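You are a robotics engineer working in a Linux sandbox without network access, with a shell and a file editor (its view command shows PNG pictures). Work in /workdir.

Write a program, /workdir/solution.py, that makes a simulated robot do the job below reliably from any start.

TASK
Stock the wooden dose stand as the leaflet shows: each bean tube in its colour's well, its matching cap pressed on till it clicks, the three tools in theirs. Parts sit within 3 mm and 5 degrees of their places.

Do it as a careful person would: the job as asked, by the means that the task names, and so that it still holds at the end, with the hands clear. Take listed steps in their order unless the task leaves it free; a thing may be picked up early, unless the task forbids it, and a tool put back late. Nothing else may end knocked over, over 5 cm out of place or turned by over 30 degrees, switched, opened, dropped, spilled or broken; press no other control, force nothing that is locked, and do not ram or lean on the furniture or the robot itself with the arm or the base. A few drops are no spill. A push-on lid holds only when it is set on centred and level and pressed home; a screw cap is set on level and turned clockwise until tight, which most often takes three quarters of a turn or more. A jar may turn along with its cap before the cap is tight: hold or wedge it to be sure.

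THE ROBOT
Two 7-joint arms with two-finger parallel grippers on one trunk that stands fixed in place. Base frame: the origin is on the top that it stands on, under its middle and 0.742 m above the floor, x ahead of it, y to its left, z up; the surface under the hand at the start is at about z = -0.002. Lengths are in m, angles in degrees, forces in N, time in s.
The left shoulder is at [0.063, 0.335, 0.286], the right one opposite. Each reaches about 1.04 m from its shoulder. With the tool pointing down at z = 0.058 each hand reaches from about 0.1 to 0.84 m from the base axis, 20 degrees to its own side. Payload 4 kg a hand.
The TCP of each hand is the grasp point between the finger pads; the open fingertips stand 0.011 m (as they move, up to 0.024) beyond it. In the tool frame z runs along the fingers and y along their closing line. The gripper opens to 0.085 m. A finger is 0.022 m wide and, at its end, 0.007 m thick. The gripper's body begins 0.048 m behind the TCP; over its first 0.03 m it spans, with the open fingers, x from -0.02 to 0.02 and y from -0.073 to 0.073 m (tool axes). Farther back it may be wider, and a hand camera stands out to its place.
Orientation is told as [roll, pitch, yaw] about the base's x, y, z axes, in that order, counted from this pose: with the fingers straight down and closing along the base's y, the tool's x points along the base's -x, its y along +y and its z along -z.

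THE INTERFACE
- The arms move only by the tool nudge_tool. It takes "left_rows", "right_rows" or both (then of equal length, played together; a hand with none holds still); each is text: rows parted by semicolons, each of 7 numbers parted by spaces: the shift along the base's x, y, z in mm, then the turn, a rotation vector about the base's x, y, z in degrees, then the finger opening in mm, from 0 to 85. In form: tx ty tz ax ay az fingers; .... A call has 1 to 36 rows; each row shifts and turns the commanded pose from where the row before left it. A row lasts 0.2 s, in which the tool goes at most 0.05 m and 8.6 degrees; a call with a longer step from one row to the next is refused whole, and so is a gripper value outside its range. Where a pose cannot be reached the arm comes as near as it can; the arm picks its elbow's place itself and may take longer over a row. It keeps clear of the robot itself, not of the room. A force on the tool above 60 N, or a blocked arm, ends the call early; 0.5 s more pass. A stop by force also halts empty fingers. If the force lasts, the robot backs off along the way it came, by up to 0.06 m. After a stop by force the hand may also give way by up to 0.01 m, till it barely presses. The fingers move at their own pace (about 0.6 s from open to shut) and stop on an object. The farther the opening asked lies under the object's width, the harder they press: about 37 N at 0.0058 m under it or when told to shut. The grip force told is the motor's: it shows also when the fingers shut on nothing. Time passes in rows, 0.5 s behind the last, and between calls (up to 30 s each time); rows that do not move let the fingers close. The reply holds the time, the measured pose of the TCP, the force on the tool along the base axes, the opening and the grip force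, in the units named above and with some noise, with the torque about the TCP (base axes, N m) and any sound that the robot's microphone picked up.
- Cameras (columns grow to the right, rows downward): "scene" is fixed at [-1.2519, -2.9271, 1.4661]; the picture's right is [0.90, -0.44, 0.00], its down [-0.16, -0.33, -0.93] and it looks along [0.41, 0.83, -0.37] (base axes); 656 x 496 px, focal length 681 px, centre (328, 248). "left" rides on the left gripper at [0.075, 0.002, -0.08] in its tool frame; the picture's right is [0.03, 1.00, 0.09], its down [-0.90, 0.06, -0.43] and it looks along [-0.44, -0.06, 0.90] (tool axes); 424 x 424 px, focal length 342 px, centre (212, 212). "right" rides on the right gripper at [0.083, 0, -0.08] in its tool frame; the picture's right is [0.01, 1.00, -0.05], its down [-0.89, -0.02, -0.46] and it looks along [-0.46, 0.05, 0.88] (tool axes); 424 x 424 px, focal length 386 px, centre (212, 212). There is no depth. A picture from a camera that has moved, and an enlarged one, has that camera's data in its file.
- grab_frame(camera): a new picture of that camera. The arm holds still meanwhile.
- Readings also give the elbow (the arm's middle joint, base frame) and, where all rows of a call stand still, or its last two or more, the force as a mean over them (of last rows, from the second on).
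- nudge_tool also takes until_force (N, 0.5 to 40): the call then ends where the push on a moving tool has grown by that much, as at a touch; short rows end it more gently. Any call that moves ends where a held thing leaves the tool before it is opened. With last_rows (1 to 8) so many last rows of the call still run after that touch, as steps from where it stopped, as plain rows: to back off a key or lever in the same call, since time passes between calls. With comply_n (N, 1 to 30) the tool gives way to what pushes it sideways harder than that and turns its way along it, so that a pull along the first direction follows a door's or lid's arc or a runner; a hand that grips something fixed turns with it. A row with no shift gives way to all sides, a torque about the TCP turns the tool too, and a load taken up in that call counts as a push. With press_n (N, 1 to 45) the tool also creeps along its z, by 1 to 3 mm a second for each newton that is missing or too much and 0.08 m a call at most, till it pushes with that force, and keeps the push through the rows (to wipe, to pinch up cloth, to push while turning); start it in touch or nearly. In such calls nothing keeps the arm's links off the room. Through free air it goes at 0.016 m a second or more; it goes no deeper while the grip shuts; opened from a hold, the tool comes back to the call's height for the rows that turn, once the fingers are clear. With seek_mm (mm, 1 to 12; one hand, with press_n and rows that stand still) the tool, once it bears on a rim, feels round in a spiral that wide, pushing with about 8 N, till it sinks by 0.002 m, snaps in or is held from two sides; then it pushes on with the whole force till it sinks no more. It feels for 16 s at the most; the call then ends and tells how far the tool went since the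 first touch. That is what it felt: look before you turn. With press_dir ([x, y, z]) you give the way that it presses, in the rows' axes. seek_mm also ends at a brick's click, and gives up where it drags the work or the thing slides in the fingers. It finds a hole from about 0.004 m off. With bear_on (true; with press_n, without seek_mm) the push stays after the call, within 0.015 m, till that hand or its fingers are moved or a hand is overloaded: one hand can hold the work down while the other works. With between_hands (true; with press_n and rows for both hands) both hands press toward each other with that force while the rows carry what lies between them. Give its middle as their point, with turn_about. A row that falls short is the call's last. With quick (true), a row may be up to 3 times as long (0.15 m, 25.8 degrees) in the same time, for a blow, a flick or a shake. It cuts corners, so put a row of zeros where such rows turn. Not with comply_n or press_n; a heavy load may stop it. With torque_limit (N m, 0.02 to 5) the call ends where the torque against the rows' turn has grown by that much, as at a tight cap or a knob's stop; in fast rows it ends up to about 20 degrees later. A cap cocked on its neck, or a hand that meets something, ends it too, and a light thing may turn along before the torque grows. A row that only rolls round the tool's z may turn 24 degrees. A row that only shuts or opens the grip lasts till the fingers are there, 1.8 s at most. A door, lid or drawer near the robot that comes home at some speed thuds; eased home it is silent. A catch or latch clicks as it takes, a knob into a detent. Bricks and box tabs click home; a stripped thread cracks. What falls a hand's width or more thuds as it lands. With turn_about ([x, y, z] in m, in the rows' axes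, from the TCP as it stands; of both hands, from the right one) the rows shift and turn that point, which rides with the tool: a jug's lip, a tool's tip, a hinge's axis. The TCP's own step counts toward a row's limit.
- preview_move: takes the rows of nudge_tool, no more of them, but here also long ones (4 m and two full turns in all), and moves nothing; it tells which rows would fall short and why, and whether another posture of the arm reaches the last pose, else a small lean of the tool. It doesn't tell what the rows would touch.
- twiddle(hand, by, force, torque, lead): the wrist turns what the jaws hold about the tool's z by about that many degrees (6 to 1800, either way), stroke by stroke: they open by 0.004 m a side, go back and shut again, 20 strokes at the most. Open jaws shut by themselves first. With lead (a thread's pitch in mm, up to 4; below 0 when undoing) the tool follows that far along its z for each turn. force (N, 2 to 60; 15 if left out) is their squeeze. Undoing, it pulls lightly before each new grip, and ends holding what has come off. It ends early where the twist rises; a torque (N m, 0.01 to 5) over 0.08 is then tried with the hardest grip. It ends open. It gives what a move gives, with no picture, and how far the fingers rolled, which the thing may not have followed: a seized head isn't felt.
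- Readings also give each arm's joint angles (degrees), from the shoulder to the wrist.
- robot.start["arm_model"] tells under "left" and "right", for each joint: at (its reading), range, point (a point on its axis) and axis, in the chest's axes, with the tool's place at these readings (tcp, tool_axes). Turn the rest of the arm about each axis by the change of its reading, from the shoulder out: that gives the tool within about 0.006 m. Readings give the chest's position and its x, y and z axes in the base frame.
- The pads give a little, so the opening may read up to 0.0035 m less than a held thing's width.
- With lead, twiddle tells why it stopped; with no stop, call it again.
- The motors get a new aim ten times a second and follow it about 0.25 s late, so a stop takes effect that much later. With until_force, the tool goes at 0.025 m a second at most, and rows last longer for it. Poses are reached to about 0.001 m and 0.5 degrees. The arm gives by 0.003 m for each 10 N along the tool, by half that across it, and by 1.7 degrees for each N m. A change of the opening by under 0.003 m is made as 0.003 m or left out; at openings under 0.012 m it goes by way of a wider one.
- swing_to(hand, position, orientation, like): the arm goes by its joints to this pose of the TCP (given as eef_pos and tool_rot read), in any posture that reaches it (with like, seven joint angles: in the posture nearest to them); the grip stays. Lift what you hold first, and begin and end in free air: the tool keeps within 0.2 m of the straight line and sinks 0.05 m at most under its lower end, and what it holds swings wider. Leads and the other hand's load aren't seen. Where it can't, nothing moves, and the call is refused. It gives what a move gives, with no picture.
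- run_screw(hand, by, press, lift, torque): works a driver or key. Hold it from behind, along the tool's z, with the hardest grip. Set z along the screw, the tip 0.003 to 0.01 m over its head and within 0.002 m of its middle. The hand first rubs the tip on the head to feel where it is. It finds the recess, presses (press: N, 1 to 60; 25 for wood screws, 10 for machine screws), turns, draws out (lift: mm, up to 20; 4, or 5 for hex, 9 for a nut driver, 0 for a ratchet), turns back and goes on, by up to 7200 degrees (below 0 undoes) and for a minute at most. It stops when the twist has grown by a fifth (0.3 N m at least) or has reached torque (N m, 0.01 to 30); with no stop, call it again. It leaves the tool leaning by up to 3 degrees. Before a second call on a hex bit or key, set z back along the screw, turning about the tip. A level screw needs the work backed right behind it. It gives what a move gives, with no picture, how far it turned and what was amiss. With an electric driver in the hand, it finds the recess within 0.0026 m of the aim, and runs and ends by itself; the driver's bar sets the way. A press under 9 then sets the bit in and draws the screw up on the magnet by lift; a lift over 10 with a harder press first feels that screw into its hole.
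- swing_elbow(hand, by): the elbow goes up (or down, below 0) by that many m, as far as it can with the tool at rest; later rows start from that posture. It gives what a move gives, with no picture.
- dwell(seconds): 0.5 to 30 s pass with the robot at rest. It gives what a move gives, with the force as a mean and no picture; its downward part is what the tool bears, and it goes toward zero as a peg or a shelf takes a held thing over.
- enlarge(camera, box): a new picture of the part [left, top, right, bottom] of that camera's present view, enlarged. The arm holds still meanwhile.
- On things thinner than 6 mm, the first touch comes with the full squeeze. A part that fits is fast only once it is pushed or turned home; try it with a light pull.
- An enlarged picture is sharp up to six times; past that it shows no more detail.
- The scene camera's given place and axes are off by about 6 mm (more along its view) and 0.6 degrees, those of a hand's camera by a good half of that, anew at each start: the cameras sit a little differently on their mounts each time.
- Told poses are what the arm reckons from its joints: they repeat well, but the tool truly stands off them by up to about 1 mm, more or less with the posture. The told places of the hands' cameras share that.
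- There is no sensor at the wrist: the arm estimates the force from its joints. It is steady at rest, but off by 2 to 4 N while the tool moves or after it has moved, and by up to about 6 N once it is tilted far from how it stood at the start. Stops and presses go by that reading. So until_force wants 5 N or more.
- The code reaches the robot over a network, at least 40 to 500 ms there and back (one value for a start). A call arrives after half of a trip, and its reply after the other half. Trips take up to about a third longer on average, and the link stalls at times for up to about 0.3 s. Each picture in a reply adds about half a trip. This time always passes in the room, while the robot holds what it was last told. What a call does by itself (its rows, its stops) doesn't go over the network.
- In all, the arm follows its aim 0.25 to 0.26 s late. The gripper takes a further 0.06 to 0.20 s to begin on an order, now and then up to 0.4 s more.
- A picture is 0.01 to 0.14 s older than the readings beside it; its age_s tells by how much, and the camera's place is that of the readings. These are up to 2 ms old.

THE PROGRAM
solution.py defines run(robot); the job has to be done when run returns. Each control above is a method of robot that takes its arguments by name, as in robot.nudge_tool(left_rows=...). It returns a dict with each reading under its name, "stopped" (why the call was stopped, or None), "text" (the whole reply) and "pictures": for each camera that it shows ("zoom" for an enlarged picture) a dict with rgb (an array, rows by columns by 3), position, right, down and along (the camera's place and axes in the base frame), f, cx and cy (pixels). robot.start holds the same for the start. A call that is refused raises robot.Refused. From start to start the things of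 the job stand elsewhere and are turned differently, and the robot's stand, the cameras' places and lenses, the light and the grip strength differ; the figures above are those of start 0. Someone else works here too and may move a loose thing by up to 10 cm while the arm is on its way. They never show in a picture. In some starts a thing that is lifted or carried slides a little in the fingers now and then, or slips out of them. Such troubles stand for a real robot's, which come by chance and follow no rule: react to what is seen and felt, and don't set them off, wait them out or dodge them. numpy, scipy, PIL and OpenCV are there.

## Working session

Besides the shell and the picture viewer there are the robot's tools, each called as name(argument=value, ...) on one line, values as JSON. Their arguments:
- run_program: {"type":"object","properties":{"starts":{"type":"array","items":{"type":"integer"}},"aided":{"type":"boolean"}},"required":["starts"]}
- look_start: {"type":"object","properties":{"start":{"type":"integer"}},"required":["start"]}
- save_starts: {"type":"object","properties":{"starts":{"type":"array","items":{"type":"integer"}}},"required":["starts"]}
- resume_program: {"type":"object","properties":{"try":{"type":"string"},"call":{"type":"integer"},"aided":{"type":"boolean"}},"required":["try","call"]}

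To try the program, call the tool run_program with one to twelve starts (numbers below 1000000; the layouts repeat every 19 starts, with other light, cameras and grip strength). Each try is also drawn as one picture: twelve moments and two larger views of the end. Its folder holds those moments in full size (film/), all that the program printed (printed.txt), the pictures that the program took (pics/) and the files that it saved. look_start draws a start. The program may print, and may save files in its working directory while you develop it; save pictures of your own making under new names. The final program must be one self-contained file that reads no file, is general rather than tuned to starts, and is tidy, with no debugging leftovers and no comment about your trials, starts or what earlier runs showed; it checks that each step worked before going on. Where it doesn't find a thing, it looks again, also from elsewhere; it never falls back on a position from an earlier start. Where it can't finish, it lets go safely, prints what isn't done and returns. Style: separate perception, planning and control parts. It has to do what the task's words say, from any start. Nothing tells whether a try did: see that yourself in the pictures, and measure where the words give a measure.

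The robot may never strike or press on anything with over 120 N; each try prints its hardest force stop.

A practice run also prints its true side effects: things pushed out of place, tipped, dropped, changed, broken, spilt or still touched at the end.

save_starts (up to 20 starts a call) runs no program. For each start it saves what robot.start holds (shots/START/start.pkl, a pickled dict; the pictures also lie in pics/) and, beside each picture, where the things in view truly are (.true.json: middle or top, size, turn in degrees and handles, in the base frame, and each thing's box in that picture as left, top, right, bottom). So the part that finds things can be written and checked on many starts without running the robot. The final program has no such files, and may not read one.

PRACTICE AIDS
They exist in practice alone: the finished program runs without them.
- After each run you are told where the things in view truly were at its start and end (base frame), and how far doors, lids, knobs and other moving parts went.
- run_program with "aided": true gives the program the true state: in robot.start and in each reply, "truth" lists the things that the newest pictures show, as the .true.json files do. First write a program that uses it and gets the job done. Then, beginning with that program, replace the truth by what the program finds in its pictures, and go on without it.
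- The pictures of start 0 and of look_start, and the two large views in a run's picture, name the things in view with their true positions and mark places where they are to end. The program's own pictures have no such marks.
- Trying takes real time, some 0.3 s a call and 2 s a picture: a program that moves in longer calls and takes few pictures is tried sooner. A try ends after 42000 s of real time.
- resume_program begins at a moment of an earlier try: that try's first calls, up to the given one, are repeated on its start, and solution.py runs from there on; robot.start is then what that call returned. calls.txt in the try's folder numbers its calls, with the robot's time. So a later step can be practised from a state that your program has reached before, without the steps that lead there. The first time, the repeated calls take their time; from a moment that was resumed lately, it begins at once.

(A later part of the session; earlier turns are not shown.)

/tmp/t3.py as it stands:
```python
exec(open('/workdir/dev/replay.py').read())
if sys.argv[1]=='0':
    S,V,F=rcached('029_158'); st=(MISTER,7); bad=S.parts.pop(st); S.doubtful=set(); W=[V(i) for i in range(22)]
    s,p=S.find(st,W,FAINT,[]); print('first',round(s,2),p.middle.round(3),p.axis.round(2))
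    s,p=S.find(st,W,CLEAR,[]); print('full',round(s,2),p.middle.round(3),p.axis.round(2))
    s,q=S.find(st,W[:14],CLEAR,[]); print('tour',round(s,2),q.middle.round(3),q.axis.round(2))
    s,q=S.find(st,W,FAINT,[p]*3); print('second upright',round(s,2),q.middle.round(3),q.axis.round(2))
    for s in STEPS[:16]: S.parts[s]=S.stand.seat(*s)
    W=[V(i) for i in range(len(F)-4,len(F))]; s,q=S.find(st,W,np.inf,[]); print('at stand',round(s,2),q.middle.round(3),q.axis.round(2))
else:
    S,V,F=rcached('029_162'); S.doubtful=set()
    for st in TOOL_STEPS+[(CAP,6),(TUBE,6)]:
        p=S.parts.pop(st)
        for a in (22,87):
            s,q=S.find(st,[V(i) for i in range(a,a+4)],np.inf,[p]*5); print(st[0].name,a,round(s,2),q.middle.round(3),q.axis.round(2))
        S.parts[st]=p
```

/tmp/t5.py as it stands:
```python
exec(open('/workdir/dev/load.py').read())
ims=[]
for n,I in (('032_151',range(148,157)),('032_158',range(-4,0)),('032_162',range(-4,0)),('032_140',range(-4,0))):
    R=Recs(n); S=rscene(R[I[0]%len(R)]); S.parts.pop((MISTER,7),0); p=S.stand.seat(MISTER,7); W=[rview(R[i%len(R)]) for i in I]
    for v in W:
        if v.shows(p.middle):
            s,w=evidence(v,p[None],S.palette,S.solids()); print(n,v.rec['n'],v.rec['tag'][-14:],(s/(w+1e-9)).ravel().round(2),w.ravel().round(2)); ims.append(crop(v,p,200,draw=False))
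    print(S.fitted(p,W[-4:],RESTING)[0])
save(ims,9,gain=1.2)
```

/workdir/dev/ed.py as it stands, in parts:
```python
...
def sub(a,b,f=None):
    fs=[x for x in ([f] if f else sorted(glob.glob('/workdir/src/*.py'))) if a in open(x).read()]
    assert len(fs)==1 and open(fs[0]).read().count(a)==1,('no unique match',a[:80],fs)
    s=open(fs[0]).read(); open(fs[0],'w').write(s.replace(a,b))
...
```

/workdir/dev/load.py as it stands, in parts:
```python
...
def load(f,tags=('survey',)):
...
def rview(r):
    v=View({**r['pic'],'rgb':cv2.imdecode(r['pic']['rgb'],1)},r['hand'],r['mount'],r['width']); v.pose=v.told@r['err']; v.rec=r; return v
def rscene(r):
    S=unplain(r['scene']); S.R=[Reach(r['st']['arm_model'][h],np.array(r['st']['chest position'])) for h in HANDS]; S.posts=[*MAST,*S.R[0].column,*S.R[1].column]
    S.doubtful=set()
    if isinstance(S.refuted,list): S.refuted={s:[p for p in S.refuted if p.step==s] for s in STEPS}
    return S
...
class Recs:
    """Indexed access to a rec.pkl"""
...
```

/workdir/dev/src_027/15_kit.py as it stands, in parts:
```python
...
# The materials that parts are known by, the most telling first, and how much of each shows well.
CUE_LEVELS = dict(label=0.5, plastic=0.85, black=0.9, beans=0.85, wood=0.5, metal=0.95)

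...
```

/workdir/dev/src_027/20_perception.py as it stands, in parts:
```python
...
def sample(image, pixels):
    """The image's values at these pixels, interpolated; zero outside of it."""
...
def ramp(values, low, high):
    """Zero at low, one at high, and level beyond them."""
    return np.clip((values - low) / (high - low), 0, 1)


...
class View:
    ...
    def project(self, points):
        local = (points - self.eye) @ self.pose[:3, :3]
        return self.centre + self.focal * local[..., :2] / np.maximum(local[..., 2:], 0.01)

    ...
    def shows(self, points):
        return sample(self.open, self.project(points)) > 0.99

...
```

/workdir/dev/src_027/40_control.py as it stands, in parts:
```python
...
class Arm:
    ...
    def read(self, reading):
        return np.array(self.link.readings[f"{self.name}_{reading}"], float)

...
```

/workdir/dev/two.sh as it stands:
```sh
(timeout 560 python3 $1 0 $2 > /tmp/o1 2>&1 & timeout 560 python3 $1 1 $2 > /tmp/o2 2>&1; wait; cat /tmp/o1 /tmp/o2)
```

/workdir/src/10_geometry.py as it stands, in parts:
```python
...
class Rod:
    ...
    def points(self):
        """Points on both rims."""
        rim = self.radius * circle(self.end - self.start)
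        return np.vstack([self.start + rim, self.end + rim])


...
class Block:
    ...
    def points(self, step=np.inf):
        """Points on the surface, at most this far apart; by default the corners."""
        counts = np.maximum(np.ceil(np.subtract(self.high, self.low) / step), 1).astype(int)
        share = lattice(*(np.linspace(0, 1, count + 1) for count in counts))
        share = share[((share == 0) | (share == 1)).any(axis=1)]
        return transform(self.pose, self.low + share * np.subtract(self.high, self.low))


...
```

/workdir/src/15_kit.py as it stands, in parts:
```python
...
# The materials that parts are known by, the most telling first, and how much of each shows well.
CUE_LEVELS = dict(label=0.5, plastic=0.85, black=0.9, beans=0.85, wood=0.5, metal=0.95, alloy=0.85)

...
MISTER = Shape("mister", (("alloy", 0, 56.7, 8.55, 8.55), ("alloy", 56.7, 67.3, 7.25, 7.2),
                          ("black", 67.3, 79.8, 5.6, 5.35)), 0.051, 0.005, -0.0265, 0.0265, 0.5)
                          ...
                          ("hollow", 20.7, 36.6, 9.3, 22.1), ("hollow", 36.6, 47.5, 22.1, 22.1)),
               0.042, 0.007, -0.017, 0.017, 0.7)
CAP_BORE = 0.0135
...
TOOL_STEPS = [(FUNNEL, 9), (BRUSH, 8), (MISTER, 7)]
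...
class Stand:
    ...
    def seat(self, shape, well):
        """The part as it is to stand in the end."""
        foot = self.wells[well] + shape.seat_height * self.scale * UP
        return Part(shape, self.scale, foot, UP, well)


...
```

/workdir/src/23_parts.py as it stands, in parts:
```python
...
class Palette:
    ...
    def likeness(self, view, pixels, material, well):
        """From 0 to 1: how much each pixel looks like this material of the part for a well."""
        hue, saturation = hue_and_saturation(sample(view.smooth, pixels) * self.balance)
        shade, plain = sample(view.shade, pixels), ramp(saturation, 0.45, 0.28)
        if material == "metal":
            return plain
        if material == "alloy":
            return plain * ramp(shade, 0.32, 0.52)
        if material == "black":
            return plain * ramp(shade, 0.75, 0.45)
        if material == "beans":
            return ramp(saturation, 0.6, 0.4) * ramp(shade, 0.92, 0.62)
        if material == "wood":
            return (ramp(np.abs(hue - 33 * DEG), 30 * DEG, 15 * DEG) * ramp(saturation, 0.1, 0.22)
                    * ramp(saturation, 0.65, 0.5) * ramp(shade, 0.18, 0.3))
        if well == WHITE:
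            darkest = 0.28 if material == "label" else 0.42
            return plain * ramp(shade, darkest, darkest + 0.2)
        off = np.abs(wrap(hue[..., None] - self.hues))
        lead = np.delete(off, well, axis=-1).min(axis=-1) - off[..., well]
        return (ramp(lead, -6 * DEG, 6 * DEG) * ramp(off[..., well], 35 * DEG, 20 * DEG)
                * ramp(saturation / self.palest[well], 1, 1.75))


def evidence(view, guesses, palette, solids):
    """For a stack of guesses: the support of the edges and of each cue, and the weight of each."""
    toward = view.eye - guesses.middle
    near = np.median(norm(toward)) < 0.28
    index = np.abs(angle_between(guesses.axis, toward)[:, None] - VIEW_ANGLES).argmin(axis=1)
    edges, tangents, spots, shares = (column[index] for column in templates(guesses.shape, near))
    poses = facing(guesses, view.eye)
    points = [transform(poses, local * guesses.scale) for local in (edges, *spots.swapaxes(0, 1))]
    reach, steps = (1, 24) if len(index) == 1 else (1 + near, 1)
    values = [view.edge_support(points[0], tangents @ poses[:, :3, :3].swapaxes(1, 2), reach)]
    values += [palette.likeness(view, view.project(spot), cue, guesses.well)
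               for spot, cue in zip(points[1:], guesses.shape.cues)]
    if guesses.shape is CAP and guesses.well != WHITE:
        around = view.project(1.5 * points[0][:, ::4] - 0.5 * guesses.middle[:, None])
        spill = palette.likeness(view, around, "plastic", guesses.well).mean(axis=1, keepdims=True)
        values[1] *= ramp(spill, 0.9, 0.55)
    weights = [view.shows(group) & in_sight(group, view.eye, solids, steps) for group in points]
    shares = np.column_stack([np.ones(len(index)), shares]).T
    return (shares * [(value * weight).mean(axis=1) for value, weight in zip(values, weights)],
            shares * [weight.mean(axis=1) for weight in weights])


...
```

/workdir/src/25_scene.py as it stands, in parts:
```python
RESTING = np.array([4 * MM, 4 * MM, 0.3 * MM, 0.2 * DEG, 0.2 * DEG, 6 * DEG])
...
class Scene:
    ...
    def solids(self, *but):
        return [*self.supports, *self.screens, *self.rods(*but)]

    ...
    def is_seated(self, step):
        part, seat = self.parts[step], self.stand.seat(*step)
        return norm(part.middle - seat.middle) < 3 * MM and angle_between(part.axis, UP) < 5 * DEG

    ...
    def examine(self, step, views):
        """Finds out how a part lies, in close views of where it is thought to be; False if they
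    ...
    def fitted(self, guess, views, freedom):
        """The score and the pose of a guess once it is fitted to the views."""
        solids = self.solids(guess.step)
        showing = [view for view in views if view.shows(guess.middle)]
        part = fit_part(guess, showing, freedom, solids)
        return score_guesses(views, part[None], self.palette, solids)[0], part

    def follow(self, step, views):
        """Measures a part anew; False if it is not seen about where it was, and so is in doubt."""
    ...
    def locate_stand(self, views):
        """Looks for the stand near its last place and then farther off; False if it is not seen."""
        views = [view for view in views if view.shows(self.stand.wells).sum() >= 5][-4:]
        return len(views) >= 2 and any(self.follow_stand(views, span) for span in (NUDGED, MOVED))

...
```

```bash
cd /workdir && cat dev/ed.py && python3 - <<'E'
import re
p='src/15_kit.py'; s=open(p).read()
s=s.replace(', metal=0.95, alloy=0.85)',', metal=0.95)').replace('"alloy"','"metal"').replace("0.042, 0.007, -0.017, 0.017, 0.7)","0.042, 0.007, -0.017, 0.017, 0.7)")
open(p,'w').write(s)
p='src/23_parts.py'; s=open(p).read()
s=s.replace('''        if material == "alloy":
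            return plain * ramp(shade, 0.32, 0.52)
''','')
s=s.replace('''        values[1] *= ramp(spill, 0.9, 0.55)
''','''        values[1] *= ramp(spill, 0.9, 0.55)
    if guesses.shape is MISTER:
        # On its side the polished body mirrors the ceiling, and so is never dark.
        bright = ramp(sample(view.shade, view.project(points[2])), 0.3, 0.5)
        values[2] *= np.maximum(bright, np.abs(guesses.axis[:, 2:]) > 0.7)
''')
open(p,'w').write(s)
E
cat dev/load.py; cat dev/replay.py; sh dev/build.sh; timeout 500 python3 /tmp/t5.py
```

```text
import glob
def sub(a,b,f=None):
    fs=[x for x in ([f] if f else sorted(glob.glob('/workdir/src/*.py'))) if a in open(x).read()]
    assert len(fs)==1 and open(fs[0]).read().count(a)==1,('no unique match',a[:80],fs)
    s=open(fs[0]).read(); open(fs[0],'w').write(s.replace(a,b))
def between(a,b,new,f=None):
    """replace from start marker a (inclusive) to marker b (exclusive)"""
    fs=[x for x in ([f] if f else sorted(glob.glob('/workdir/src/*.py'))) if a in open(x).read()]
    assert len(fs)==1 and open(fs[0]).read().count(a)==1,('no unique match',a[:80],fs)
    s=open(fs[0]).read(); i=s.index(a); j=s.index(b,i+len(a)) if b else len(s)
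    open(fs[0],'w').write(s[:i]+new+s[j:])
import glob,pickle,sys,time,os,warnings
from scipy.optimize import linear_sum_assignment
for _f in sorted(glob.glob('/workdir/src/*.py')): exec(compile(open(_f).read(),_f,'exec'))
np.set_printoptions(suppress=True,linewidth=200)
NAMES={TUBE:'bean tube',CAP:'tube cap',MISTER:'bean mister',BRUSH:'grinder brush',FUNNEL:'dosing funnel'}
SETS=sorted(glob.glob('/workdir/runs/009_*/survey.pkl')+glob.glob('/workdir/runs/01[34]_*/survey.pkl'))
def load(f,tags=('survey',)):
    d=pickle.load(open(f,'rb')); st=d['start']
    d['mounts']={h:np.linalg.inv(frame(Rotation.from_euler('xyz',st[h+'_tool_rot'],degrees=True).as_matrix()@FINGERS_DOWN,st[h+'_eef_pos']))@camera_pose(st['pictures'][h]) for h in HANDS}
    d['err']={h:frame() for h in HANDS}
    g=lambda n:min([t for t in d['truth'] if t['name']==n],key=lambda t:t['centre'][2]); tt=[g(n) for n in NAMES.values()]
    c=f[:-4]+'.cal'
    if not os.path.exists(c):
        views=[view_of(d,v) for v in d['views'] if v.get('tag','survey')=='survey']
        floor=np.mean([[t['foot_top_z'][0],t['centre'][2]-t['size'][2]/2,t['foot_top_z'][1]-t['size'][2]] for t in (tt[0],tt[1],tt[4])])
        s=find_stand(views); s.pose[2,3]=d['stand'][0][2,3] if 'stand' in d else floor+0.0412*tt[0]['size'][2]/0.1005
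        s,err=calibrate(views,s); pickle.dump((s.pose,s.scale,err),open(c,'wb'))
    p,sc,d['err']=pickle.load(open(c,'rb')); d['stand']=Stand(p,sc)
    return d,[view_of(d,v) for v in d['views'] if v.get('tag','survey') in tags]
def view_of(d,v,fine=False):
    w=View(join_quarters(v['pics'][0],v['pics'][1:]) if fine else v['pics'][0],v['hand'],d['mounts'][v['hand']],min(v.get('width',0.085),0.085)); w.pose=w.told@d['err'][v['hand']]; w.rec=v
    return w
def mosaic(views,z,step=0.002):
    xs=np.arange(0.9,-0.1,-step); ys=np.arange(0.7,-0.65,-step)
    return np.nan_to_num(overlay(views,lattice(xs,ys,[z]).reshape(len(xs),len(ys),3)))
def mpx(p,step=0.002): return np.stack([(0.7-p[...,1])/step,(0.9-p[...,0])/step],-1)
def dots(im,uv,col=(0,255,0),r=0):
    for u,v in np.round(uv).reshape(-1,2).astype(int): cv2.circle(im,(int(u),int(v)),r,col,-1)
    return im
def save(ims,cols,f='/workdir/dev/s.png',gain=1.4):
    ims=[np.clip(i*float(gain),0,255).astype(np.uint8) for i in ims]
    ims=[np.dstack([i]*3) if i.ndim==2 else i for i in ims]
    H=max(i.shape[0] for i in ims); W=max(i.shape[1] for i in ims)
    ims=[np.pad(i,((0,H-i.shape[0]),(0,W-i.shape[1]),(0,0))) for i in ims]
    while len(ims)%cols: ims.append(ims[0]*0)
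    if os.path.exists(f): os.remove(f)
    cv2.imwrite(f,np.vstack([np.hstack(ims[i:i+cols]) for i in range(0,len(ims),cols)])[...,::-1])
LITE=sorted(glob.glob('/workdir/dev/data/*.pkl'))
def lite(f,tags=('survey','park')):
    d=pickle.load(open(f if '/' in f else f'/workdir/dev/data/{f}.pkl','rb')); d['stand']=Stand(*d['stand'])
    return d,[view_of(d,v) for v in d['views'] if v.get('tag','survey') in tags]
SH={s.name:s for s in NAMES}
def tpart(d,t):
    sh=[s for s in NAMES if NAMES[s]==t['name']][0]
    return Part(sh,d['stand'].scale,np.r_[t['centre'][:2],(t['foot_top_z'][0]+t['centre'][2]-t['size'][2]/2+t['foot_top_z'][1]-t['size'][2])/3],UP)
def target(d,v):
    sh=SH[v.rec['tag'].split()[0][:-1]]; c=[t for t in v.rec['truth'] if t['name']==NAMES[sh]]
    if not c: return None,None
    t=min(c,key=lambda t:norm(np.array(t['centre'][:2])-v.rec['pose'][:2,3])); return tpart(d,t),t
def crop(v,p,size=500,half=None,draw=True,others=()):
    c=v.project(p.middle); h=half or 0.6*np.ptp(v.project(part_hull(p).centres),axis=0).max(); k=size/2/h
    M=np.array([[k,0,size/2-k*c[0]],[0,k,size/2-k*c[1]]]); im=cv2.warpAffine(v.rgb,M,(size,size),flags=cv2.INTER_CUBIC)
    im*=150/np.percentile(im,90)
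    for q,col in zip(([p] if draw else [])+list(others),((0,255,0),(255,0,0),(0,0,255))):
        P=facing(q,v.eye); pts,_=outline(q.shape,(v.eye-q.foot)@P[:3,:3]/q.scale,160); dots(im,v.project(transform(P,pts*q.scale))*k+M[:,2],col,1 if size>300 else 0)
    return im
def true_parts(d,V,pal,T=None):
    parts={}
    for sh in NAMES:
        P=[tpart(d,t) for t in (T or d['truth']) if t['name']==NAMES[sh]]
        P=[p for i,p in enumerate(P) if all(norm(p.foot-q.foot)>0.005 for q in P[:i])]
        if sh in (TUBE,CAP):
            G=Part(sh,P[0].scale,np.array([p.foot for p in P]),np.tile(UP,(len(P),1))); C=[]
            for w in range(7):
                s,n=np.sum([evidence(v,G,[pal.likeness(v,m,w) for m in sh.cues],G.foot[:,2]) for v in V],0); C.append(-(s/(n+1e-6))[-1]*(0.3 if w==6 else 1))
            for w,i in zip(*linear_sum_assignment(np.array(C))): P[i].well=w; parts[sh,w]=P[i]
        elif P: w={MISTER:7,BRUSH:8,FUNNEL:9}[sh]; P[0].well=w; parts[sh,w]=P[0]
    return parts
def scene_of(d,V):
    R=[Reach(d['start']['arm_model'][h],np.array(d['start']['chest position'])) for h in HANDS]
    S=Scene([v for v in V if v.eye[2]>0.4],d['stand'],[*MAST,*R[0].column,*R[1].column]); S.holder=find_holder([v for v in V if v.eye[2]>0.4],S.stand); S.R=R
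    return S
TP=pickle.load(open('/workdir/dev/true.pkl','rb'))
def fill(S,f):
    S.parts={(SH[k[0]],k[1]):Part(SH[k[0]],S.stand.scale,p,UP,k[1]) for k,p in TP[f if '/' in f else f'/workdir/dev/data/{f}.pkl'].items()}
import traceback
def _hook(t,e,tb): print(' < '.join(f'{os.path.basename(x.filename)}:{x.lineno}' for x in traceback.extract_tb(tb)[::-1][:6]),repr(e)[:300])
sys.excepthook=_hook
def cached(name):
    S=pickle.load(open(f'/workdir/dev/cache/{name}.pkl','rb'))
    S.parts={(SH[k[0].name],k[1]):replace(p,shape=SH[k[0].name]) for k,p in S.parts.items()}; S.refuted={s:[] for s in STEPS}; S.doubtful=set()
    return S
def planner_of(S,i,*but):
    return Planner(S.R[i],[*S.obstacles(*but),*S.R[1-i].body(S.R[1-i].pose(S.R[1-i].station(-16,.30,.65,180,40)))],S.floor)
def unplain(o):
    if isinstance(o,tuple) and o and isinstance(o[0],str) and o[0][:1]=='@':
        if o[0]=='@shape': return SH[o[1]]
        if o[0]=='@cloud': return Cloud(o[1].astype(float),o[2])
        x=object.__new__(globals()[o[1]]); vars(x).update(unplain(o[2])); return x
    if isinstance(o,dict): return {unplain(k):unplain(v) for k,v in o.items()}
    if isinstance(o,(list,tuple,set)): return type(o)(unplain(v) for v in o)
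    return o
def recs(name):
    f=open(name if '/' in name else glob.glob(f'/workdir/runs/{name}/rec.pkl')[0],'rb'); st=pickle.load(f); R=[]
    while 1:
        try: R.append(pickle.load(f)); R[-1]['st']=st
        except Exception: return R
def rview(r):
    v=View({**r['pic'],'rgb':cv2.imdecode(r['pic']['rgb'],1)},r['hand'],r['mount'],r['width']); v.pose=v.told@r['err']; v.rec=r; return v
def rscene(r):
    S=unplain(r['scene']); S.R=[Reach(r['st']['arm_model'][h],np.array(r['st']['chest position'])) for h in HANDS]; S.posts=[*MAST,*S.R[0].column,*S.R[1].column]
    S.doubtful=set()
    if isinstance(S.refuted,list): S.refuted={s:[p for p in S.refuted if p.step==s] for s in STEPS}
    return S
def rtrue(r,p):
    c=[t for t in r['truth'] if t['name']==NAMES[p.shape]]
    return min(c,key=lambda t:norm(np.array(t['centre'])-p.middle)) if c else None
class Recs:
    """Indexed access to a rec.pkl"""
    def __init__(s,name):
        p=glob.glob(f"/workdir/runs/{name.replace('_','*start')}/rec.pkl")[0]; s.f=open(p,'rb'); s.st=pickle.load(s.f)
        if not os.path.exists(p+'.idx'):
            I=[]
            while 1:
                o=s.f.tell()
                try: r=pickle.load(s.f)
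                except Exception: break
                I.append((o,r['tag'],r['step']))
            pickle.dump(I,open(p+'.idx','wb'))
        s.I=pickle.load(open(p+'.idx','rb'))
    def __len__(s): return len(s.I)
    def __getitem__(s,n):
        if isinstance(n,slice): return [s[i] for i in range(*n.indices(len(s)))]
        s.f.seek(s.I[n][0]); r=pickle.load(s.f); r['st']=s.st; return r
# rebuilds the scene from the pics/ of an unaided run
exec(open('/workdir/dev/load.py').read())
import json
def pics(name): return sorted(glob.glob(f'/workdir/runs/{name.replace("_","_start")}/pics/*zoom.json'),key=lambda f:int(os.path.basename(f).split('_')[0]))
R0=Recs('024_80'); MOUNT={R0[n]['hand']:R0[n]['mount'] for n in (0,5)}
def pview(f,hand,err=None):
    p=json.load(open(f)); p['rgb']=cv2.imread(f[:-4]+'png')[...,::-1]; v=View(p,hand,MOUNT[hand],0.085)
    if err: v.pose=v.told@err[hand]
    return v
def replay(name,top):
    F=pics(name); H=['left']*7+['right']*7+['left']*4+['right']*4; V=[pview(f,h) for f,h in zip(F,H)]
    s=find_stand(V[:14]); s.pose[2,3]=top; s,err=calibrate(V,s)
    RR=[Reach(R0.st['arm_model'][h],np.array(R0.st['chest position'])) for h in HANDS]
    S=Scene(V[:14],s,[*MAST,*RR[0].column,*RR[1].column]); S.R=RR
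    return S,V,err,F
def rcached(n):
    S,err=pickle.load(open(f'/workdir/dev/cache/r{n}.pkl','rb')); S=unplain(S)
    S.R=[Reach(R0.st['arm_model'][h],np.array(R0.st['chest position'])) for h in HANDS]; S.posts=[*MAST,*S.R[0].column,*S.R[1].column]
    F=pics(n); fl=json.load(open(F[0]))['f']
    def V(i):
        v=pview(F[i],'left' if abs(json.load(open(F[i]))['f']-fl)<0.01 else 'right',err); v.n=i; return v
    return S,V,F
032_151 148 te/search/tour [0.53 0.86 0.97] [0.83 0.58 0.9 ]
032_151 149 te/search/tour [0.46 0.99 0.96] [0.83 0.58 0.9 ]
032_151 150 te/search/tour [0.37 0.97 0.87] [0.77 0.68 0.8 ]
032_151 151 te/search/tour [0.36 0.81 0.67] [0.77 0.68 0.7 ]
0.0
032_158 132  [0.51 1.   1.  ] [0.77 0.7  0.7 ]
032_158 133  [0.74 1.   1.  ] [0.88 0.53 0.71]
032_158 134  [0.29 1.   1.  ] [0.77 0.75 0.6 ]
032_158 135  [0.59 1.   1.  ] [0.77 0.7  0.7 ]
1.0460234858051756
032_162 155  [0.5  1.   0.81] [0.79 0.75 0.7 ]
032_162 156  [0.77 0.98 1.  ] [0.9  0.47 0.52]
032_162 157  [0.46 0.91 0.82] [0.77 0.7  0.7 ]
032_162 158  [0.41 1.   0.85] [0.79 0.75 0.7 ]
1.0303684590620519
032_140 174  [0.43 1.   1.  ] [0.79 0.75 0.7 ]
032_140 175  [0.48 1.   0.9 ] [0.77 0.7  0.7 ]
032_140 176  [0.71 1.   0.98] [0.88 0.53 0.71]
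032_140 177  [0.33 1.   1.  ] [0.77 0.7  0.7 ]
0.9520966616352228
```

```bash
cd /workdir && cat > /tmp/t6.py <<'E'
exec(open('/workdir/dev/load.py').read())
R=Recs('032_151')
for i in range(115,135): print(i,R.I[i][1][-40:],R.I[i][2])
I=[i for i in range(len(R)) if 'inspect' in R.I[i][1] or R.I[i][1]=='']
print(I)
E
python3 /tmp/t6.py; sh dev/two.sh /tmp/t3.py
```

```text
115 complete (('@shape', 'mister'), 7)
116 complete (('@shape', 'mister'), 7)
117 complete (('@shape', 'mister'), 7)
118 complete/fetch (('@shape', 'mister'), 7)
119 complete/insert (('@shape', 'mister'), 7)
120 complete/insert (('@shape', 'mister'), 7)
121 complete/insert (('@shape', 'mister'), 7)
122 complete/insert (('@shape', 'mister'), 7)
123  (('@shape', 'mister'), 7)
124  (('@shape', 'mister'), 7)
125  (('@shape', 'mister'), 7)
126  (('@shape', 'mister'), 7)
127 complete (('@shape', 'mister'), 7)
128 complete (('@shape', 'mister'), 7)
129 complete (('@shape', 'mister'), 7)
130 complete (('@shape', 'mister'), 7)
131 complete/search (('@shape', 'mister'), 7)
132 complete/search (('@shape', 'mister'), 7)
133 complete/search (('@shape', 'mister'), 7)
134 complete/search (('@shape', 'mister'), 7)
[123, 124, 125, 126]
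first 0.62 [0.392 0.388 0.041] [-0. -0.  1.]
full 0.62 [0.392 0.388 0.041] [-0. -0.  1.]
tour 0.64 [0.392 0.388 0.041] [-0. -0.  1.]
second upright 0.5 [0.294 0.133 0.043] [ 0.16 -0.99  0.  ]
at stand 0.45 [0.415 0.312 0.027] [-0.94  0.35  0.  ]
funnel 22 0.31 [0.412 0.318 0.038] [-0.14  0.93  0.33]
funnel 87 0.79 [0.297 0.393 0.016] [-0.9  -0.27  0.34]
brush 22 0.15 [0.48  0.289 0.028] [-0.23  0.97  0.02]
brush 87 0.0 [ 0.315 -0.042  0.064] [0. 0. 1.]
mister 22 0.49 [0.37  0.318 0.059] [ 0. -0.  1.]
mister 87 0.57 [0.263 0.29  0.061] [-0.    0.23 -0.97]
cap 22 0.25 [0.501 0.468 0.015] [ 0.06 -0.83 -0.55]
cap 87 0.27 [0.284 0.382 0.006] [ 0. -0. -1.]
tube 22 0.26 [0.585 0.452 0.011] [-0.97 -0.22  0.01]
tube 87 0.24 [0.135 0.442 0.011] [-0.98 -0.2   0.  ]
```

```bash
cd /workdir && python3 - <<'E'
exec(open('dev/ed.py').read())
sub("np.abs(guesses.axis[:, 2:]) > 0.7","guesses.axis[:, 2:] > 0.7")
E
cat > /tmp/t6.py <<'E'
exec(open('/workdir/dev/load.py').read())
R=Recs('032_151')
for I in (range(123,127),range(127,131)):
    S=rscene(R[I[0]]); S.parts.pop((MISTER,7),0); p=S.stand.seat(MISTER,7); W=[rview(R[i]) for i in I]
    for v in W:
        if v.shows(p.middle):
            s,w=evidence(v,p[None],S.palette,S.solids()); print(v.rec['n'],v.rec['tag'][-14:],(s/(w+1e-9)).ravel().round(2),w.ravel().round(2))
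    sc,q=S.fitted(p,W,RESTING); print(sc,(q.foot-p.foot).round(4),q.axis.round(3))
    S=rscene(R[I[0]])
    print('locate',S.locate_stand(W))
    for st in TOOL_STEPS:
        if st in S.parts:
            p0=S.parts[st]; r=S.follow(st,W); q=S.parts[st]; print(st[0].name,r,S.is_seated(st),(q.middle-S.stand.seat(*st).middle).round(4),round(S.fitted(p0,W,RESTING)[0],2))
    if I[0]==127:
        print(S.examine((MISTER,7),W)); q=S.parts.get((MISTER,7)); print(q.middle,q.axis,S.is_seated((MISTER,7)))
E
python3 /tmp/t6.py
```

```text
123  [0.74 0.98 1.  ] [0.88 0.53 0.71]
124  [0.47 1.   0.95] [0.77 0.7  0.7 ]
125  [0.52 1.   0.95] [0.77 0.75 0.6 ]
126  [0.37 1.   1.  ] [0.77 0.7  0.7 ]
1.0469590024341708 [-0.0002 -0.0005 -0.0001] [ 0.001 -0.001  1.   ]
locate True
funnel True True [-0.0002  0.      0.0003] 1.16
brush True False [ 0.1731  0.3062 -0.0093] 0.58
mister True True [ 0.0005  0.0004 -0.0002] 1.05
127 complete [0.87 1.   1.  ] [1.   0.78 0.36]
128 complete [0.63 1.   0.98] [0.79 1.   0.8 ]
129 complete [0.56 1.   1.  ] [0.79 1.   0.8 ]
130 complete [0.45 1.   1.  ] [0.77 1.   0.8 ]
1.2744628144761778 [ 0.0004  0.0006 -0.0006] [-0.001  0.     1.   ]
locate True
funnel True True [-0.0003 -0.      0.0001] 1.15
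brush False False [ 0.1731  0.3058 -0.0093] 0.0
mister True True [ 0.0004  0.0002 -0.0006] 1.27
True
[0.32988205 0.0021314  0.05323313] [0.00002763 0.00400232 0.99999199] True
```

```bash
cd /workdir && cat src/31_transfer.py; cat dev/wrap.py; cat dev/topsim.py
```

```text
YAWS = np.arange(0, 360, 6) * DEG
TILTS = np.array([0, -12, 12, -24, 24, -36, 36, -45, 45, -55, 55]) * DEG
STEEPEST_TILT = 56 * DEG
MARGINS = ((9 * MM, 0.0), (4 * MM, 0.4))
RELEASE_MARGIN = 4 * MM
AMPLE_GAP = 10 * MM
ROLL_STROKE = 18 * MM
SPINE = np.array([0.5, 0.12, 0.88])


@dataclass
class Contact:
    """A pose of the tool at a part, reached and left straight from above."""
    pose: np.ndarray
    opening: float
    rise: float
    merit: float
    stroke: np.ndarray = None

    @property
    def above(self):
        return shifted(self.pose, self.rise * UP)


def best_first(contacts):
    return sorted(contacts, key=lambda contact: -contact.merit)


def heights(hull, poses=np.eye(4)):
    return transform(poses, hull.centres)[..., 2]


def pinch_poses(part, height, yaws, tilt, bank, opening):
    """Tool poses that pinch a part at this height, with the fingertips off what it rests on. They
    bank about the part's axis."""
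    banking = Rotation.from_rotvec(bank * part.axis).as_matrix()
    rotations = banking @ tool_pose(part.foot, yaws, tilt)[..., :3, :3]
    tips = part.at(height) + part.shape.grip_depth * rotations[..., 2]
    corners = tips[..., 2] - np.abs(rotations[..., 2, :2]) @ (0.011, opening / 2 + 0.007)
    missing = np.maximum(heights(part_hull(part)).min() + 2 * MM - corners, 0)
    tips += missing[..., None] * banking[:, 2] / banking[2, 2]
    return frame(rotations, tips - finger_reach(2 * part.radius) * rotations[..., 2])


def straddles(part):
    """The banks and openings with which the fingers may come down round a part, and their cost.
    Over a lying part they may bank as far as still lets them reach past its axis."""
    for margin, cost in MARGINS:
        span = part.radius + margin
        yield 0.0, 2 * span, cost
        if not part.on_end:
            radius = part.scale * part.shape.radius_at(part.shape.grip_height)
            bank = np.arcsin((radius - 5 * MM) / (1.3 * span + 7 * MM))
            for side in (-1, 1) if bank > 5 * DEG else ():
                yield side * bank, 2 * (span / np.cos(bank) + 4 * MM * np.tan(bank)), cost + 0.5


def clearing_rise(part, pose):
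    """How far the hand rises from this pose to be well clear of the part."""
    return heights(part_hull(part)).max() - heights(hand_hull(0.0), pose).min() + 0.025


def carried_along(pose, before, after):
    """A pose at a part, after the part has shifted and turned on the table."""
    turn = turned(0.0 if before.on_end else bearing(after.axis) - bearing(before.axis))
    return pivoted(turn, before.grip, after.grip - before.grip) @ pose


def pinched(part, tool):
    """The part in the tool frame, once the pads have centred and squared it."""
    load = part.moved(np.linalg.inv(tool))
    return replace(load, foot=load.foot * (1, 0, 1), axis=unit(load.axis * (1, 0, 1)))


def righting(load):
    """The tool's tilt that rights a load as far as it can, and the quarter turns that are left."""
    tilt = np.arctan2(load.axis[0], -load.axis[2])
    turns = np.ceil(max(abs(tilt) - STEEPEST_TILT, 0) / (np.pi / 2))
    return tilt - np.sign(tilt) * turns * np.pi / 2, turns


def setting_poses(load, foot, yaws):
    """The tool poses that right a load and bring its foot to this point."""
    rotations = tool_pose(foot, yaws, righting(load)[0])[..., :3, :3]
    return frame(rotations, foot - rotations @ load.foot)


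class Planner:
    """Plans the moves of one arm among the obstacles."""

    def __init__(self, reach, obstacles, floor):
        self.reach = reach
        self.obstacles = obstacles
        self.floor = floor

    def route(self, start, goal, hulls):
        """The corners of a clear way between two sets of arm coordinates, or None."""
        reach = self.reach
        obstacles = [*self.obstacles, Block(frame(), (-2, -2, -1), (2, 2, self.floor))]
        ends = reach.pose(np.array([start, goal]))
        end_gaps = [reach.clearance(ends, hull, obstacles) for hull in hulls]
        least_slack = min(0.0, reach.slack(ends).min() - 2 * DEG)

        def are_free(poses):
            away = norm(poses[:, None, :2, 3] - ends[:, :2, 3])
            wanted = ((gaps - MM + 0.12 * away).min(axis=1, initial=12 * MM) for gaps in end_gaps)
            return all(np.all(reach.clearance(poses, hull, obstacles) >= least)
                       for hull, least in zip(hulls, wanted))

        def is_free(*corners):
            poses = reach.sweep(corners, 0.5)
            in_reach = reach.slack(poses).min() >= least_slack
            return in_reach and are_free(poses[::5]) and are_free(poses)

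        for height in min(max(start[2], goal[2]), 0.22) + np.arange(0, 0.16, 0.025):
            raised = [np.r_[end[:2], max(end[2], height), end[3:]] for end in (start, goal)]
            if is_free(start, *raised, goal):
                return [start, *raised, goal]
        return detour(start, goal, is_free)

    def rate(self, poses, opening, rise):
        """Those of the poses that the arm can come down to, the roomiest first."""
        ways = shifted(poses[:, None], np.linspace(0, rise, 4)[:, None] * UP)
        slack = self.reach.slack(ways).min(axis=1)
        hull = hand_hull(round(opening, 3))
        usable = (slack > 0) & (heights(hull, poses).min(axis=1) > self.floor + MM)
        if not usable.any():
            return []
        gaps = self.reach.clearance(ways[usable], hull, self.obstacles).min(axis=1)
        roll = self.reach.coordinates(poses[usable])[:, 3]
        merits = (np.minimum(gaps / AMPLE_GAP, 1) + 0.1 * np.minimum(gaps / 0.03, 1)
                  + 0.2 * np.minimum(slack[usable] / (8 * DEG), 1) - 0.02 * np.abs(roll - np.pi))
        return best_first(Contact(pose, opening, rise, merit)
                          for pose, merit, gap in zip(poses[usable], merits, gaps) if gap > 0)

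    def picks(self, part, seat, choice=0.1):
        """Ways to take a part: first those that are roomy and lead to its seat most directly,
        then some that are worse by up to the choice."""
        shape = part.shape
        sides = [YAWS] if part.on_end else bearing(part.axis) + np.array([[0.0], [np.pi]])
        places = [(shape.grip_height, 0.0)]
        if not part.on_end and shape.is_slender:
            places += zip(shape.height * SPINE, (0.5, 1.5, 1.5))
        picks = []
        for (height, place_cost), tilt, yaws, (bank, opening, cost) in itertools.product(
                places, TILTS, sides, straddles(part)):
            poses = pinch_poses(part, height, yaws, tilt, bank, opening)
            load = pinched(part, poses[0])
            next_tilt, turns = righting(load)
            cost += place_cost + 0.6 * max(abs(tilt), abs(next_tilt)) + 1.6 * turns
            if picks and picks[0].merit > 1.1 + choice - cost:
                continue
            rated = self.rate(poses, opening, clearing_rise(part, poses[0]))
            if rated and not turns and not self.settings(load, seat):
                cost += 0.5
            picks = best_first([*picks, *(replace(pick, merit=pick.merit - cost)
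                                          for pick in rated[::3])])
        return picks

    def settings(self, load, seat):
        """Ways to put a load into its seat, the best first."""
        if righting(load)[1]:
            return []
        return self.rate(setting_poses(load, seat.foot, YAWS), 2 * (load.radius + RELEASE_MARGIN),
                         load.shape.seat_depth + load.shape.slip_room + 0.008)

    def layovers(self, load, seat, planners, random):
        """Ways to put a load down on a free spot, where one of the planners can take it anew."""
        spots = random.uniform((0.12, -0.42, self.floor), (0.6, 0.42, self.floor), (1500, 3))
        trial = setting_poses(load, np.zeros(3), 0.0)
        sink = min(*heights(part_hull(load), trial), *heights(hand_hull(0.0), trial) - 2 * MM)
        poses = setting_poses(load, spots - sink * UP, random.choice(YAWS, len(spots)))
        room = clearance(transform(poses, part_hull(load).centres[::5]), 0, self.obstacles)
        ways = self.rate(poses[room > 0.025], 2 * (load.radius + RELEASE_MARGIN), 0.05)
        layovers = []
        for way in sorted(ways, key=lambda way: -random.normal(way.merit, 0.15)):
            onward = [pick.merit for planner in planners
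                      for pick in planner.picks(load.moved(way.pose), seat)]
            merit = way.merit + max(onward, default=-4)
            layovers = best_first([*layovers, replace(way, merit=merit)])
            if layovers[0].merit > 2.4 - 0.02 * len(layovers):
                break
        return layovers

    def drags(self, part, seat):
        """Ways to press on a wedged part and draw it toward where it can be taken."""
        hull = part_hull(part)
        gap = min(clearance(hull.centres, 0, self.obstacles), MM)
        ways = heading(bearing(part.axis) + np.array([90, 270, 0, 180, 45, 135, 225, 315]) * DEG)
        ways = ways if part.on_end else ways[:4]
        for length in np.arange(0.015, 0.2, 0.015):
            ways = [way for way in ways
                    if clearance(hull.centres + length * way, 0, self.obstacles) > gap - 2 * MM]
            for way in ways:
                if self.picks(replace(part, foot=part.foot + length * way), seat):
                    rolls = not part.on_end and abs(dot(way, part.axis)) < 0.5
                    stroke = way * (ROLL_STROKE if rolls else min(length, 0.04))
                    drags = [replace(press, stroke=stroke) for press in self.presses(part, way)
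                             if self.rate(shifted(press.pose[None], stroke), 0.0, 0.05)]
                    if drags:
                        return drags
        return []

    def presses(self, part, way):
        """Ways to set the shut fingertips on top of a part, the best first."""
        shape, presses = part.shape, []
        shares = SPINE if shape.is_slender and not part.on_end else SPINE[:1]
        for share, tilt in itertools.product(shares, TILTS[:9]):
            section = part.scale * shape.radius_at(share * shape.height)
            point = part.at(share * shape.height) + UP * (
                norm(part.top - part.middle) if part.on_end else section / norm(part.axis[:2]))
            point -= 0.3 * section * way * bool(tilt)
            poses = tool_pose(point, bearing(way) + YAWS[::5], tilt)
            poses = poses @ frame(position=(0.011 * np.sign(tilt), 0, -finger_reach(0)))
            cost = 2 * abs(tilt) + 2 * abs(share - 0.5)
            presses += [replace(press, merit=press.merit - cost + abs(dot(press.pose[:3, 0], way)))
                        for press in self.rate(poses, 0.0, 0.02)]
        return best_first(presses)

    def lookouts(self, point, mount, distance):
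        """Poses from which the camera sees a point from different sides, sorted by their roll."""
        yaws, tilts = lattice(YAWS[::3], TILTS[:5]).T
        focus = mount[:3, 3] + distance * mount[:3, 2]
        poses = tool_pose(point, yaws, tilts) @ frame(position=-focus)
        gaps = self.reach.clearance(poses, hand_hull(FULL_OPENING), self.obstacles)
        sights = (poses @ mount)[:, :3, 2]
        usable = (gaps > 0.015) & (self.reach.slack(poses) > 3 * DEG) & (sights[:, 2] < -0.75)
        poses, sights = poses[usable], sights[usable]
        chosen, apart = [], 1 - sights[:, 2]
        while len(chosen) < 4 and apart.max(initial=0) > 10 * DEG:
            chosen.append(poses[apart.argmax()])
            apart = np.minimum(apart, angle_between(sights, sights[apart.argmax()]))
        return sorted(chosen, key=lambda pose: self.reach.coordinates(pose)[3])


def detour(start, goal, is_free):
    """Grows random ways from both ends till two of them meet; the corners that are needed."""
    random = np.random.default_rng(0)
    outward, inward = [[start]], [[goal]]
    for attempt in range(600):
        ways, others = (outward, inward) if attempt % 2 else (inward, outward)
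        way = ways[random.integers(len(ways))]
        step = random.normal((0, 0, 0.05, 0, 0, 0), (20 * DEG, 0.08, 0.05, 30 * DEG, 10 * DEG, 0))
        step = (step + 0.3 * (others[0][0] - way[-1])) * (random.random(len(step)) < 0.6)
        corner = way[-1] + random.uniform(0.2, 1) * step
        if not is_free(way[-1], corner):
            continue
        ways.append([*way, corner])
        for other in others[:1] + others[1:][-3:]:
            if is_free(corner, other[-1]):
                corners = ways[-1] + other[::-1] if ways is outward else other + ways[-1][::-1]
                for index in range(len(corners) - 2, 0, -1):
                    if is_free(corners[index - 1], corners[index + 1]):
                        del corners[index]
                return corners
    return None




# ---------------------------------------------------------------- dev wrapper
import sys,pickle,time,os,traceback,resource
DEV=dict(drop=0.0,offset=0.0,steps=None,seed=0)
NAMES={TUBE:'bean tube',CAP:'tube cap',MISTER:'bean mister',BRUSH:'grinder brush',FUNNEL:'dosing funnel'}
def plain(o):
    if isinstance(o,Shape): return ('@shape',o.name)
    if isinstance(o,Cloud): return ('@cloud',o.tree.data.astype('f4'),o.radius)
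    if isinstance(o,(Part,Stand,Rod,Block,Palette,Scene,Contact)): return ('@obj',type(o).__name__,plain(vars(o)))
    if isinstance(o,dict): return {plain(k):plain(v) for k,v in o.items()}
    if isinstance(o,(list,tuple,set)): return type(o)(plain(v) for v in o)
    return o
_run=run
def run(robot):
    real=sys.stdout; sys.stdout=open('log.txt','w',buffering=1); np.set_printoptions(suppress=True,linewidth=200,precision=3)
    G=dict(depth=0,n=0,truth=[],tag=[],crew=None,calls=0,drops=0); rec=open('rec.pkl','wb'); T0=time.time(); rng=np.random.default_rng(DEV['seed']+int(1e4*robot.start['left_eef_pos'][0]))
    pickle.dump({k:robot.start[k] for k in ('arm_model','chest position')},rec)
    def say(*a): print('  '*G['depth']+' '.join(str(x) for x in a))
    def desc(p): return f'{p.shape.name}{p.well}@{p.middle.round(3)} ax{p.axis.round(2)}'
    def err(p):
        c=[t for t in G['truth'] if t['name']==NAMES[p.shape]]
        if not c: return ''
        t=min(c,key=lambda t:norm(np.array(t['centre'])-p.middle)); return f"true-seen {((np.array(t['centre'])-p.middle)/MM).round(1)} tilt {t['tilt']}"
    def show(x):
        if isinstance(x,Part): return desc(x)
        if isinstance(x,Contact): return f'{G["crew"].active.name} {np.round(np.array(tool_angles(x.pose))/DEG)} m{x.merit:.2f} o{x.opening:.3f}'+('' if x.stroke is None else f' stroke {x.stroke}')
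        if isinstance(x,tuple) and len(x)==2 and isinstance(x[0],Shape): return f'{x[0].name}{x[1]}'
        if isinstance(x,list) and x and isinstance(x[0],View): return f'v{x[0].n}-{x[-1].n}'
        if isinstance(x,(bool,np.bool_)): return str(x)
        return ''
    def trace(cls,name,before=True):
        f=getattr(cls,name)
        def g(self,*a,**k):
            if before: say(name,*filter(None,map(show,a)),'t=%.0f/%.0f'%(G['crew'].link.readings['time_s'],time.time()-T0))
            G['depth']+=1; G['tag'].append(name)
            try: r=f(self,*a,**k)
            finally: G['depth']-=1; G['tag'].pop()
            if not before or r is False: say(name,'->',show(r))
            return r
        setattr(cls,name,g)
    def patch(cls,name):
        def deco(g):
            f=getattr(cls,name); setattr(cls,name,lambda self,*a,**k:g(f,self,*a,**k))
        return deco
    @patch(Crew,'__init__')
    def _(f,self,r): f(self,r); G['crew']=self
    @patch(Crew,'explore')
    def _(f,self):
        f(self); S=self.scene; self.arms[0].look(); E={}
        for s,p in S.parts.items(): E[s]=min([norm(np.array(t['centre'])-p.middle) for t in G['all'] if t['name']==NAMES[p.shape]],default=9)
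        say('SURVEY corner',S.corner[:2,3],'%.1f'%(bearing(S.corner[:3,0])/DEG),'leaf',len(S.leaflets),'hold',len(S.holder),'missing',[show(s) for s in STEPS if s not in S.parts],'doubt',[show(s) for s in S.doubtful],'off',{show(s):round(e/MM) for s,e in E.items() if e>2.5*MM})
    @patch(Link,'call')
    def _(f,self,c,**k):
        r=f(self,c,**k); G['calls']+=1
        if c=='enlarge': G['truth']=r.get('truth',[]); G.setdefault('all',[]).extend(G['truth'] if 'explore' in G['tag'] else []); G['pic']=r['pictures']['zoom']
        elif 'heard' in r['text'] or 'seek_mm' in k or r['stopped'] and 'as was asked' not in r['stopped']:
            say('TEXT',[l[:250] for l in r['text'].split('\n') if not l.startswith(('left','right','chest','time_s'))],'F',r[G['crew'].active.name+'_contact_force'])
        return r
    @patch(Arm,'look')
    def _(f,self):
        if time.time()-T0>DEV.get('limit',3000): raise KeyboardInterrupt('dev limit')
        v=f(self); v.n=G['n']; G['n']+=1; p=dict(G['pic']); p['rgb']=cv2.imencode('.png',p['rgb'])[1]
        pickle.dump(dict(n=v.n,pic=p,hand=self.name,mount=self.mount,err=self.camera_error,width=self.width,pose=self.pose,truth=G['truth'],tag='/'.join(G['tag']),step=plain(G.get('step')),scene=plain(G['crew'].scene),load=plain(self.load)),rec); rec.flush()
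        return v
    @patch(Scene,'fitted')
    def _(f,self,*a,**k): r=f(self,*a,**k); G['score']=r[0]; return r
    @patch(Scene,'follow')
    def _(f,self,step,views):
        p=self.parts[step]; r=f(self,step,views); q=self.parts.get(step,p)
        if len(views)==1 or not r: say('follow',show(step),show(views),r,'%.2f'%G['score'],'moved',((q.middle-p.middle)/MM).round(1),err(q),'' if q.axis[2]>0.99 else q.axis)
        return r
    @patch(Scene,'find')
    def _(f,self,step,views,*a):
        t=time.time(); s,p=f(self,step,views,*a)
        G['fs']=s
        if 'quiet' in G['tag']: pass
        elif 'explore' not in G['tag'] or s<0.8 or p.axis[2]<0.99: say('find',show(views),'%.2f'%s,desc(p),err(p),'%.0fs'%(time.time()-t))
        return s,p
    @patch(Scene,'examine')
    def _(f,self,step,views):
        G['tag'].append('quiet'); r=f(self,step,views); G['tag'].pop(); p=self.parts.get(step)
        say('examine',show(step),show(views),r,'%.2f'%G.get('fs',0),*((desc(p),err(p)) if p else ())); return r
    @patch(Job,'sight')
    def _(f,self,arm,on_rim):
        load=arm.load; f(self,arm,on_rim); r=arm.load; q=r.moved(arm.pose); A=turned(tool_angles(arm.pose)[0]); d=(q.foot-load.moved(arm.pose).foot)@A/MM
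        say('sight v%d'%(G['n']-1),'' if norm(d)<0.1 else f'{"SLID" if norm(d)>1.4 else "adj"} {d.round(1)} {angle_between(r.axis,load.axis)/DEG:.1f}deg',err(q),'foot-seat',((q.foot-self.scene.stand.seat(*r.step).foot)@A/MM).round(1))
    @patch(Scene,'follow_stand')
    def _(f,self,views,*a,**k):
        w=self.stand.wells; r=f(self,views,*a,**k); d=norm(self.stand.wells-w).max()/MM
        if not r or d>1.2: say('stand',show(views),r,'moved %.1f'%d)
        return r
    @patch(Arm,'seek')
    def _(f,self):
        p=self.pose; f(self); say('SEEK went',((self.pose[:3,3]-p[:3,3])@p[:3,:3]/MM).round(1))
    @patch(Arm,'feel')
    def _(f,self,goal,*a):
        if G['tag'][-1]=='insert' and DEV['offset'] and not a:
            o=DEV['offset']*rng.uniform(0.3,1)*heading(rng.uniform(0,7)); say('OFFSET',(o@goal[:3,:3]/MM).round(1)); self.slide(shifted(self.aim,o)); goal=shifted(goal,o)
        r=f(self,goal,*a)
        if r or not a: say('feel',r,'off',((self.pose[:3,3]-goal[:3,3])/MM).round(1))
        return r
    @patch(Arm,'travel')
    def _(f,self,corners):
        if self.load and G['drop'] and G['tag'][-2]=='insert':
            G['drop']=False; G['drops']+=1; P=self.reach.sweep(corners,0.6); k=rng.integers(1,len(P)+1); a=max(k-6,0)
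            if a: self.follow(P[:a])
            rows=[r.split() for r in self.rows(P[a:k]).split(';')]
            for r in rows[-3:]: r[-1]='%.1f'%(self.width/MM+14)
            self.link.call('nudge_tool',**{self.name+'_rows':';'.join(' '.join(r) for r in rows)}); self.aim=self.pose
            say('DEVDROP',desc(self.load.moved(self.pose))); self.load=None; self.opening=self.width; raise Setback('dev drop')
        f(self,corners); d=norm(self.read('elbow')-self.reach.elbow(self.pose))
        if d>0.026: say('drift %.3f'%d)
    LEG=open('legs.pkl','wb')
    @patch(Arm,'follow')
    def _(f,self,poses,**k):
        q=self.read('joint angles'); r=f(self,poses,**k)
        if len(poses) and norm(self.read('elbow')-self.reach.elbow(self.pose))>0.028: pickle.dump((self.name,q,np.array(poses),self.read('joint angles'),self.read('elbow'),'/'.join(G['tag'])),LEG); LEG.flush()
        return r
    @patch(Arm,'raise_elbow')
    def _(f,self):
        d=norm(self.read('elbow')-self.reach.elbow(self.pose)); f(self); e=norm(self.read('elbow')-self.reach.elbow(self.pose)); G['swings']=G.get('swings',0)+1
        if d>0.04 or e>0.02: say('swing %.3f %.3f'%(d,e),self.read('joint angles').round())
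    @patch(Job,'complete')
    def _(f,self,step):
        G['step']=step; G['drop']=rng.random()<DEV['drop']
        if DEV['steps'] and STEPS.index(step) not in DEV['steps']: self.done.add(step); return True
        for k in range(DEV.get('repeat',0)*(step[0] is not CAP)):
            if f(self,step):
                try:
                    self.fetch(step)
                    if k%2==0: self.deliver(False)
                except Setback as e: say('dev',e)
                G['drop']=rng.random()<DEV['drop']
        for k in range(DEV.get('topple',{}).get(STEPS.index(step),0)):
            home=G.setdefault(('home',step),self.scene.parts[step].foot if step in self.scene.parts else None)
            if k and not f(self,step): break
            try: topple(self,step,home)
            except Setback as e: say('dev',e)
        return f(self,step)
    def topple(self,step,home):
        # lays the part down on a spot where the best way to it banks or drags
        S=self.scene
        while S.doubtful: self.examine(min(S.doubtful,key=STEPS.index))
        if step not in S.parts or not self.fetch(step): return
        arm=self.crew.active; load=arm.load; seat=S.stand.seat(*step); P=self.crew.planner(arm); ways=[]
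        with self.carrying(arm):
            for _ in range(4000):
                tilt=righting(load)[0]+rng.choice([-1,1])*35*DEG; m=home+rng.uniform(0,0.16)*heading(rng.uniform(0,7))
                R=tool_pose(np.zeros(3),rng.uniform(0,7),tilt); q=load.moved(R); pose=shifted(R,np.r_[(m-q.foot)[:2],S.floor+0.003-heights(part_hull(q)).min()]); q=load.moved(pose)
                ax=turned(bearing(q.axis),np.pi/2-lying_slope(q.shape))[:,2]; l=replace(q,axis=ax,foot=q.foot+0.01*heading(bearing(ax))); l=replace(l,foot=l.foot+(S.floor-heights(part_hull(l)).min())*UP)
                g=clearance(part_hull(l).centres,0,P.obstacles)
                if not 0.012<g<0.04 or clearance(part_hull(q).centres,0,P.obstacles)<0.008 or clearance(part_hull(l).centres,0,S.rods())<0.03: continue
                w=P.rate(pose[None],2*(load.radius+0.005),0.05)
                if not w or w[0].merit<0.8: continue
                pk=best_first([c for a in self.crew.arms for c in self.crew.planner(a).picks(l,seat)]); hard=not pk or abs(tool_angles(pk[0].pose)[2])>0.05
                ways.append((arm,replace(w[0],merit=w[0].merit+2*hard)))
                if hard or len(ways)>14: break
            way=self.crew.approach(ways)
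            if way is None: return
            say('DEVTOPPLE',desc(load.moved(way.pose))); self.let_go(arm,way,arm.load.moved(arm.pose)); S.doubtful.add(step)
    for n in ('complete','search','fetch','drag','make_room','insert','lay_over','press_home'): trace(Job,n)
    trace(Crew,'explore'); trace(Crew,'tour'); trace(Crew,'approach',False)
    try: _run(robot)
    except BaseException: traceback.print_exc(file=sys.stdout)
    say('END calls',G['calls'],'swings',G.get('swings'),'pics',G['n'],'cpu %.0f'%time.process_time(),'real %.0f'%(time.time()-T0),'MB',resource.getrusage(0).ru_maxrss//1024)
    sys.stdout=real
# lying funnels / tubes up to 10 cm from their first places
exec(open('/workdir/dev/restsim.py').read().split("if __name__")[0])
def case(seed):
    rng=np.random.default_rng(seed); S=cached(names[seed%len(names)]); k=14 if seed%4<2 else rng.choice([0,1,2,3,4,10,11,15,16]); st=STEPS[k]
    for s in STEPS[:k]: S.parts[s]=S.stand.seat(*s)
    p=S.parts.pop(st); seat=S.stand.seat(*st); sh=st[0]; obs=S.obstacles()
    while 1:
        m=p.foot+rng.uniform(0.02,0.1)*heading(rng.uniform(0,7)); m[2]=S.floor; ax=turned(rng.uniform(0,7),np.pi/2-lying_slope(sh))[:,2]
        q=replace(p,axis=ax,foot=m-ax*sh.height/2*p.scale); q=replace(q,foot=q.foot+(m[2]+0.0003-part_hull(q).centres[:,2].min())*UP)
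        if clearance(np.vstack([part_hull(q).centres,q.middle]),0,obs)>0: S.parts[st]=q; return S,q,seat,'lie',False
exec("if __name__"+open('/workdir/dev/restsim.py').read().split("if __name__")[1].replace('range(2000)','range(600)'))
```

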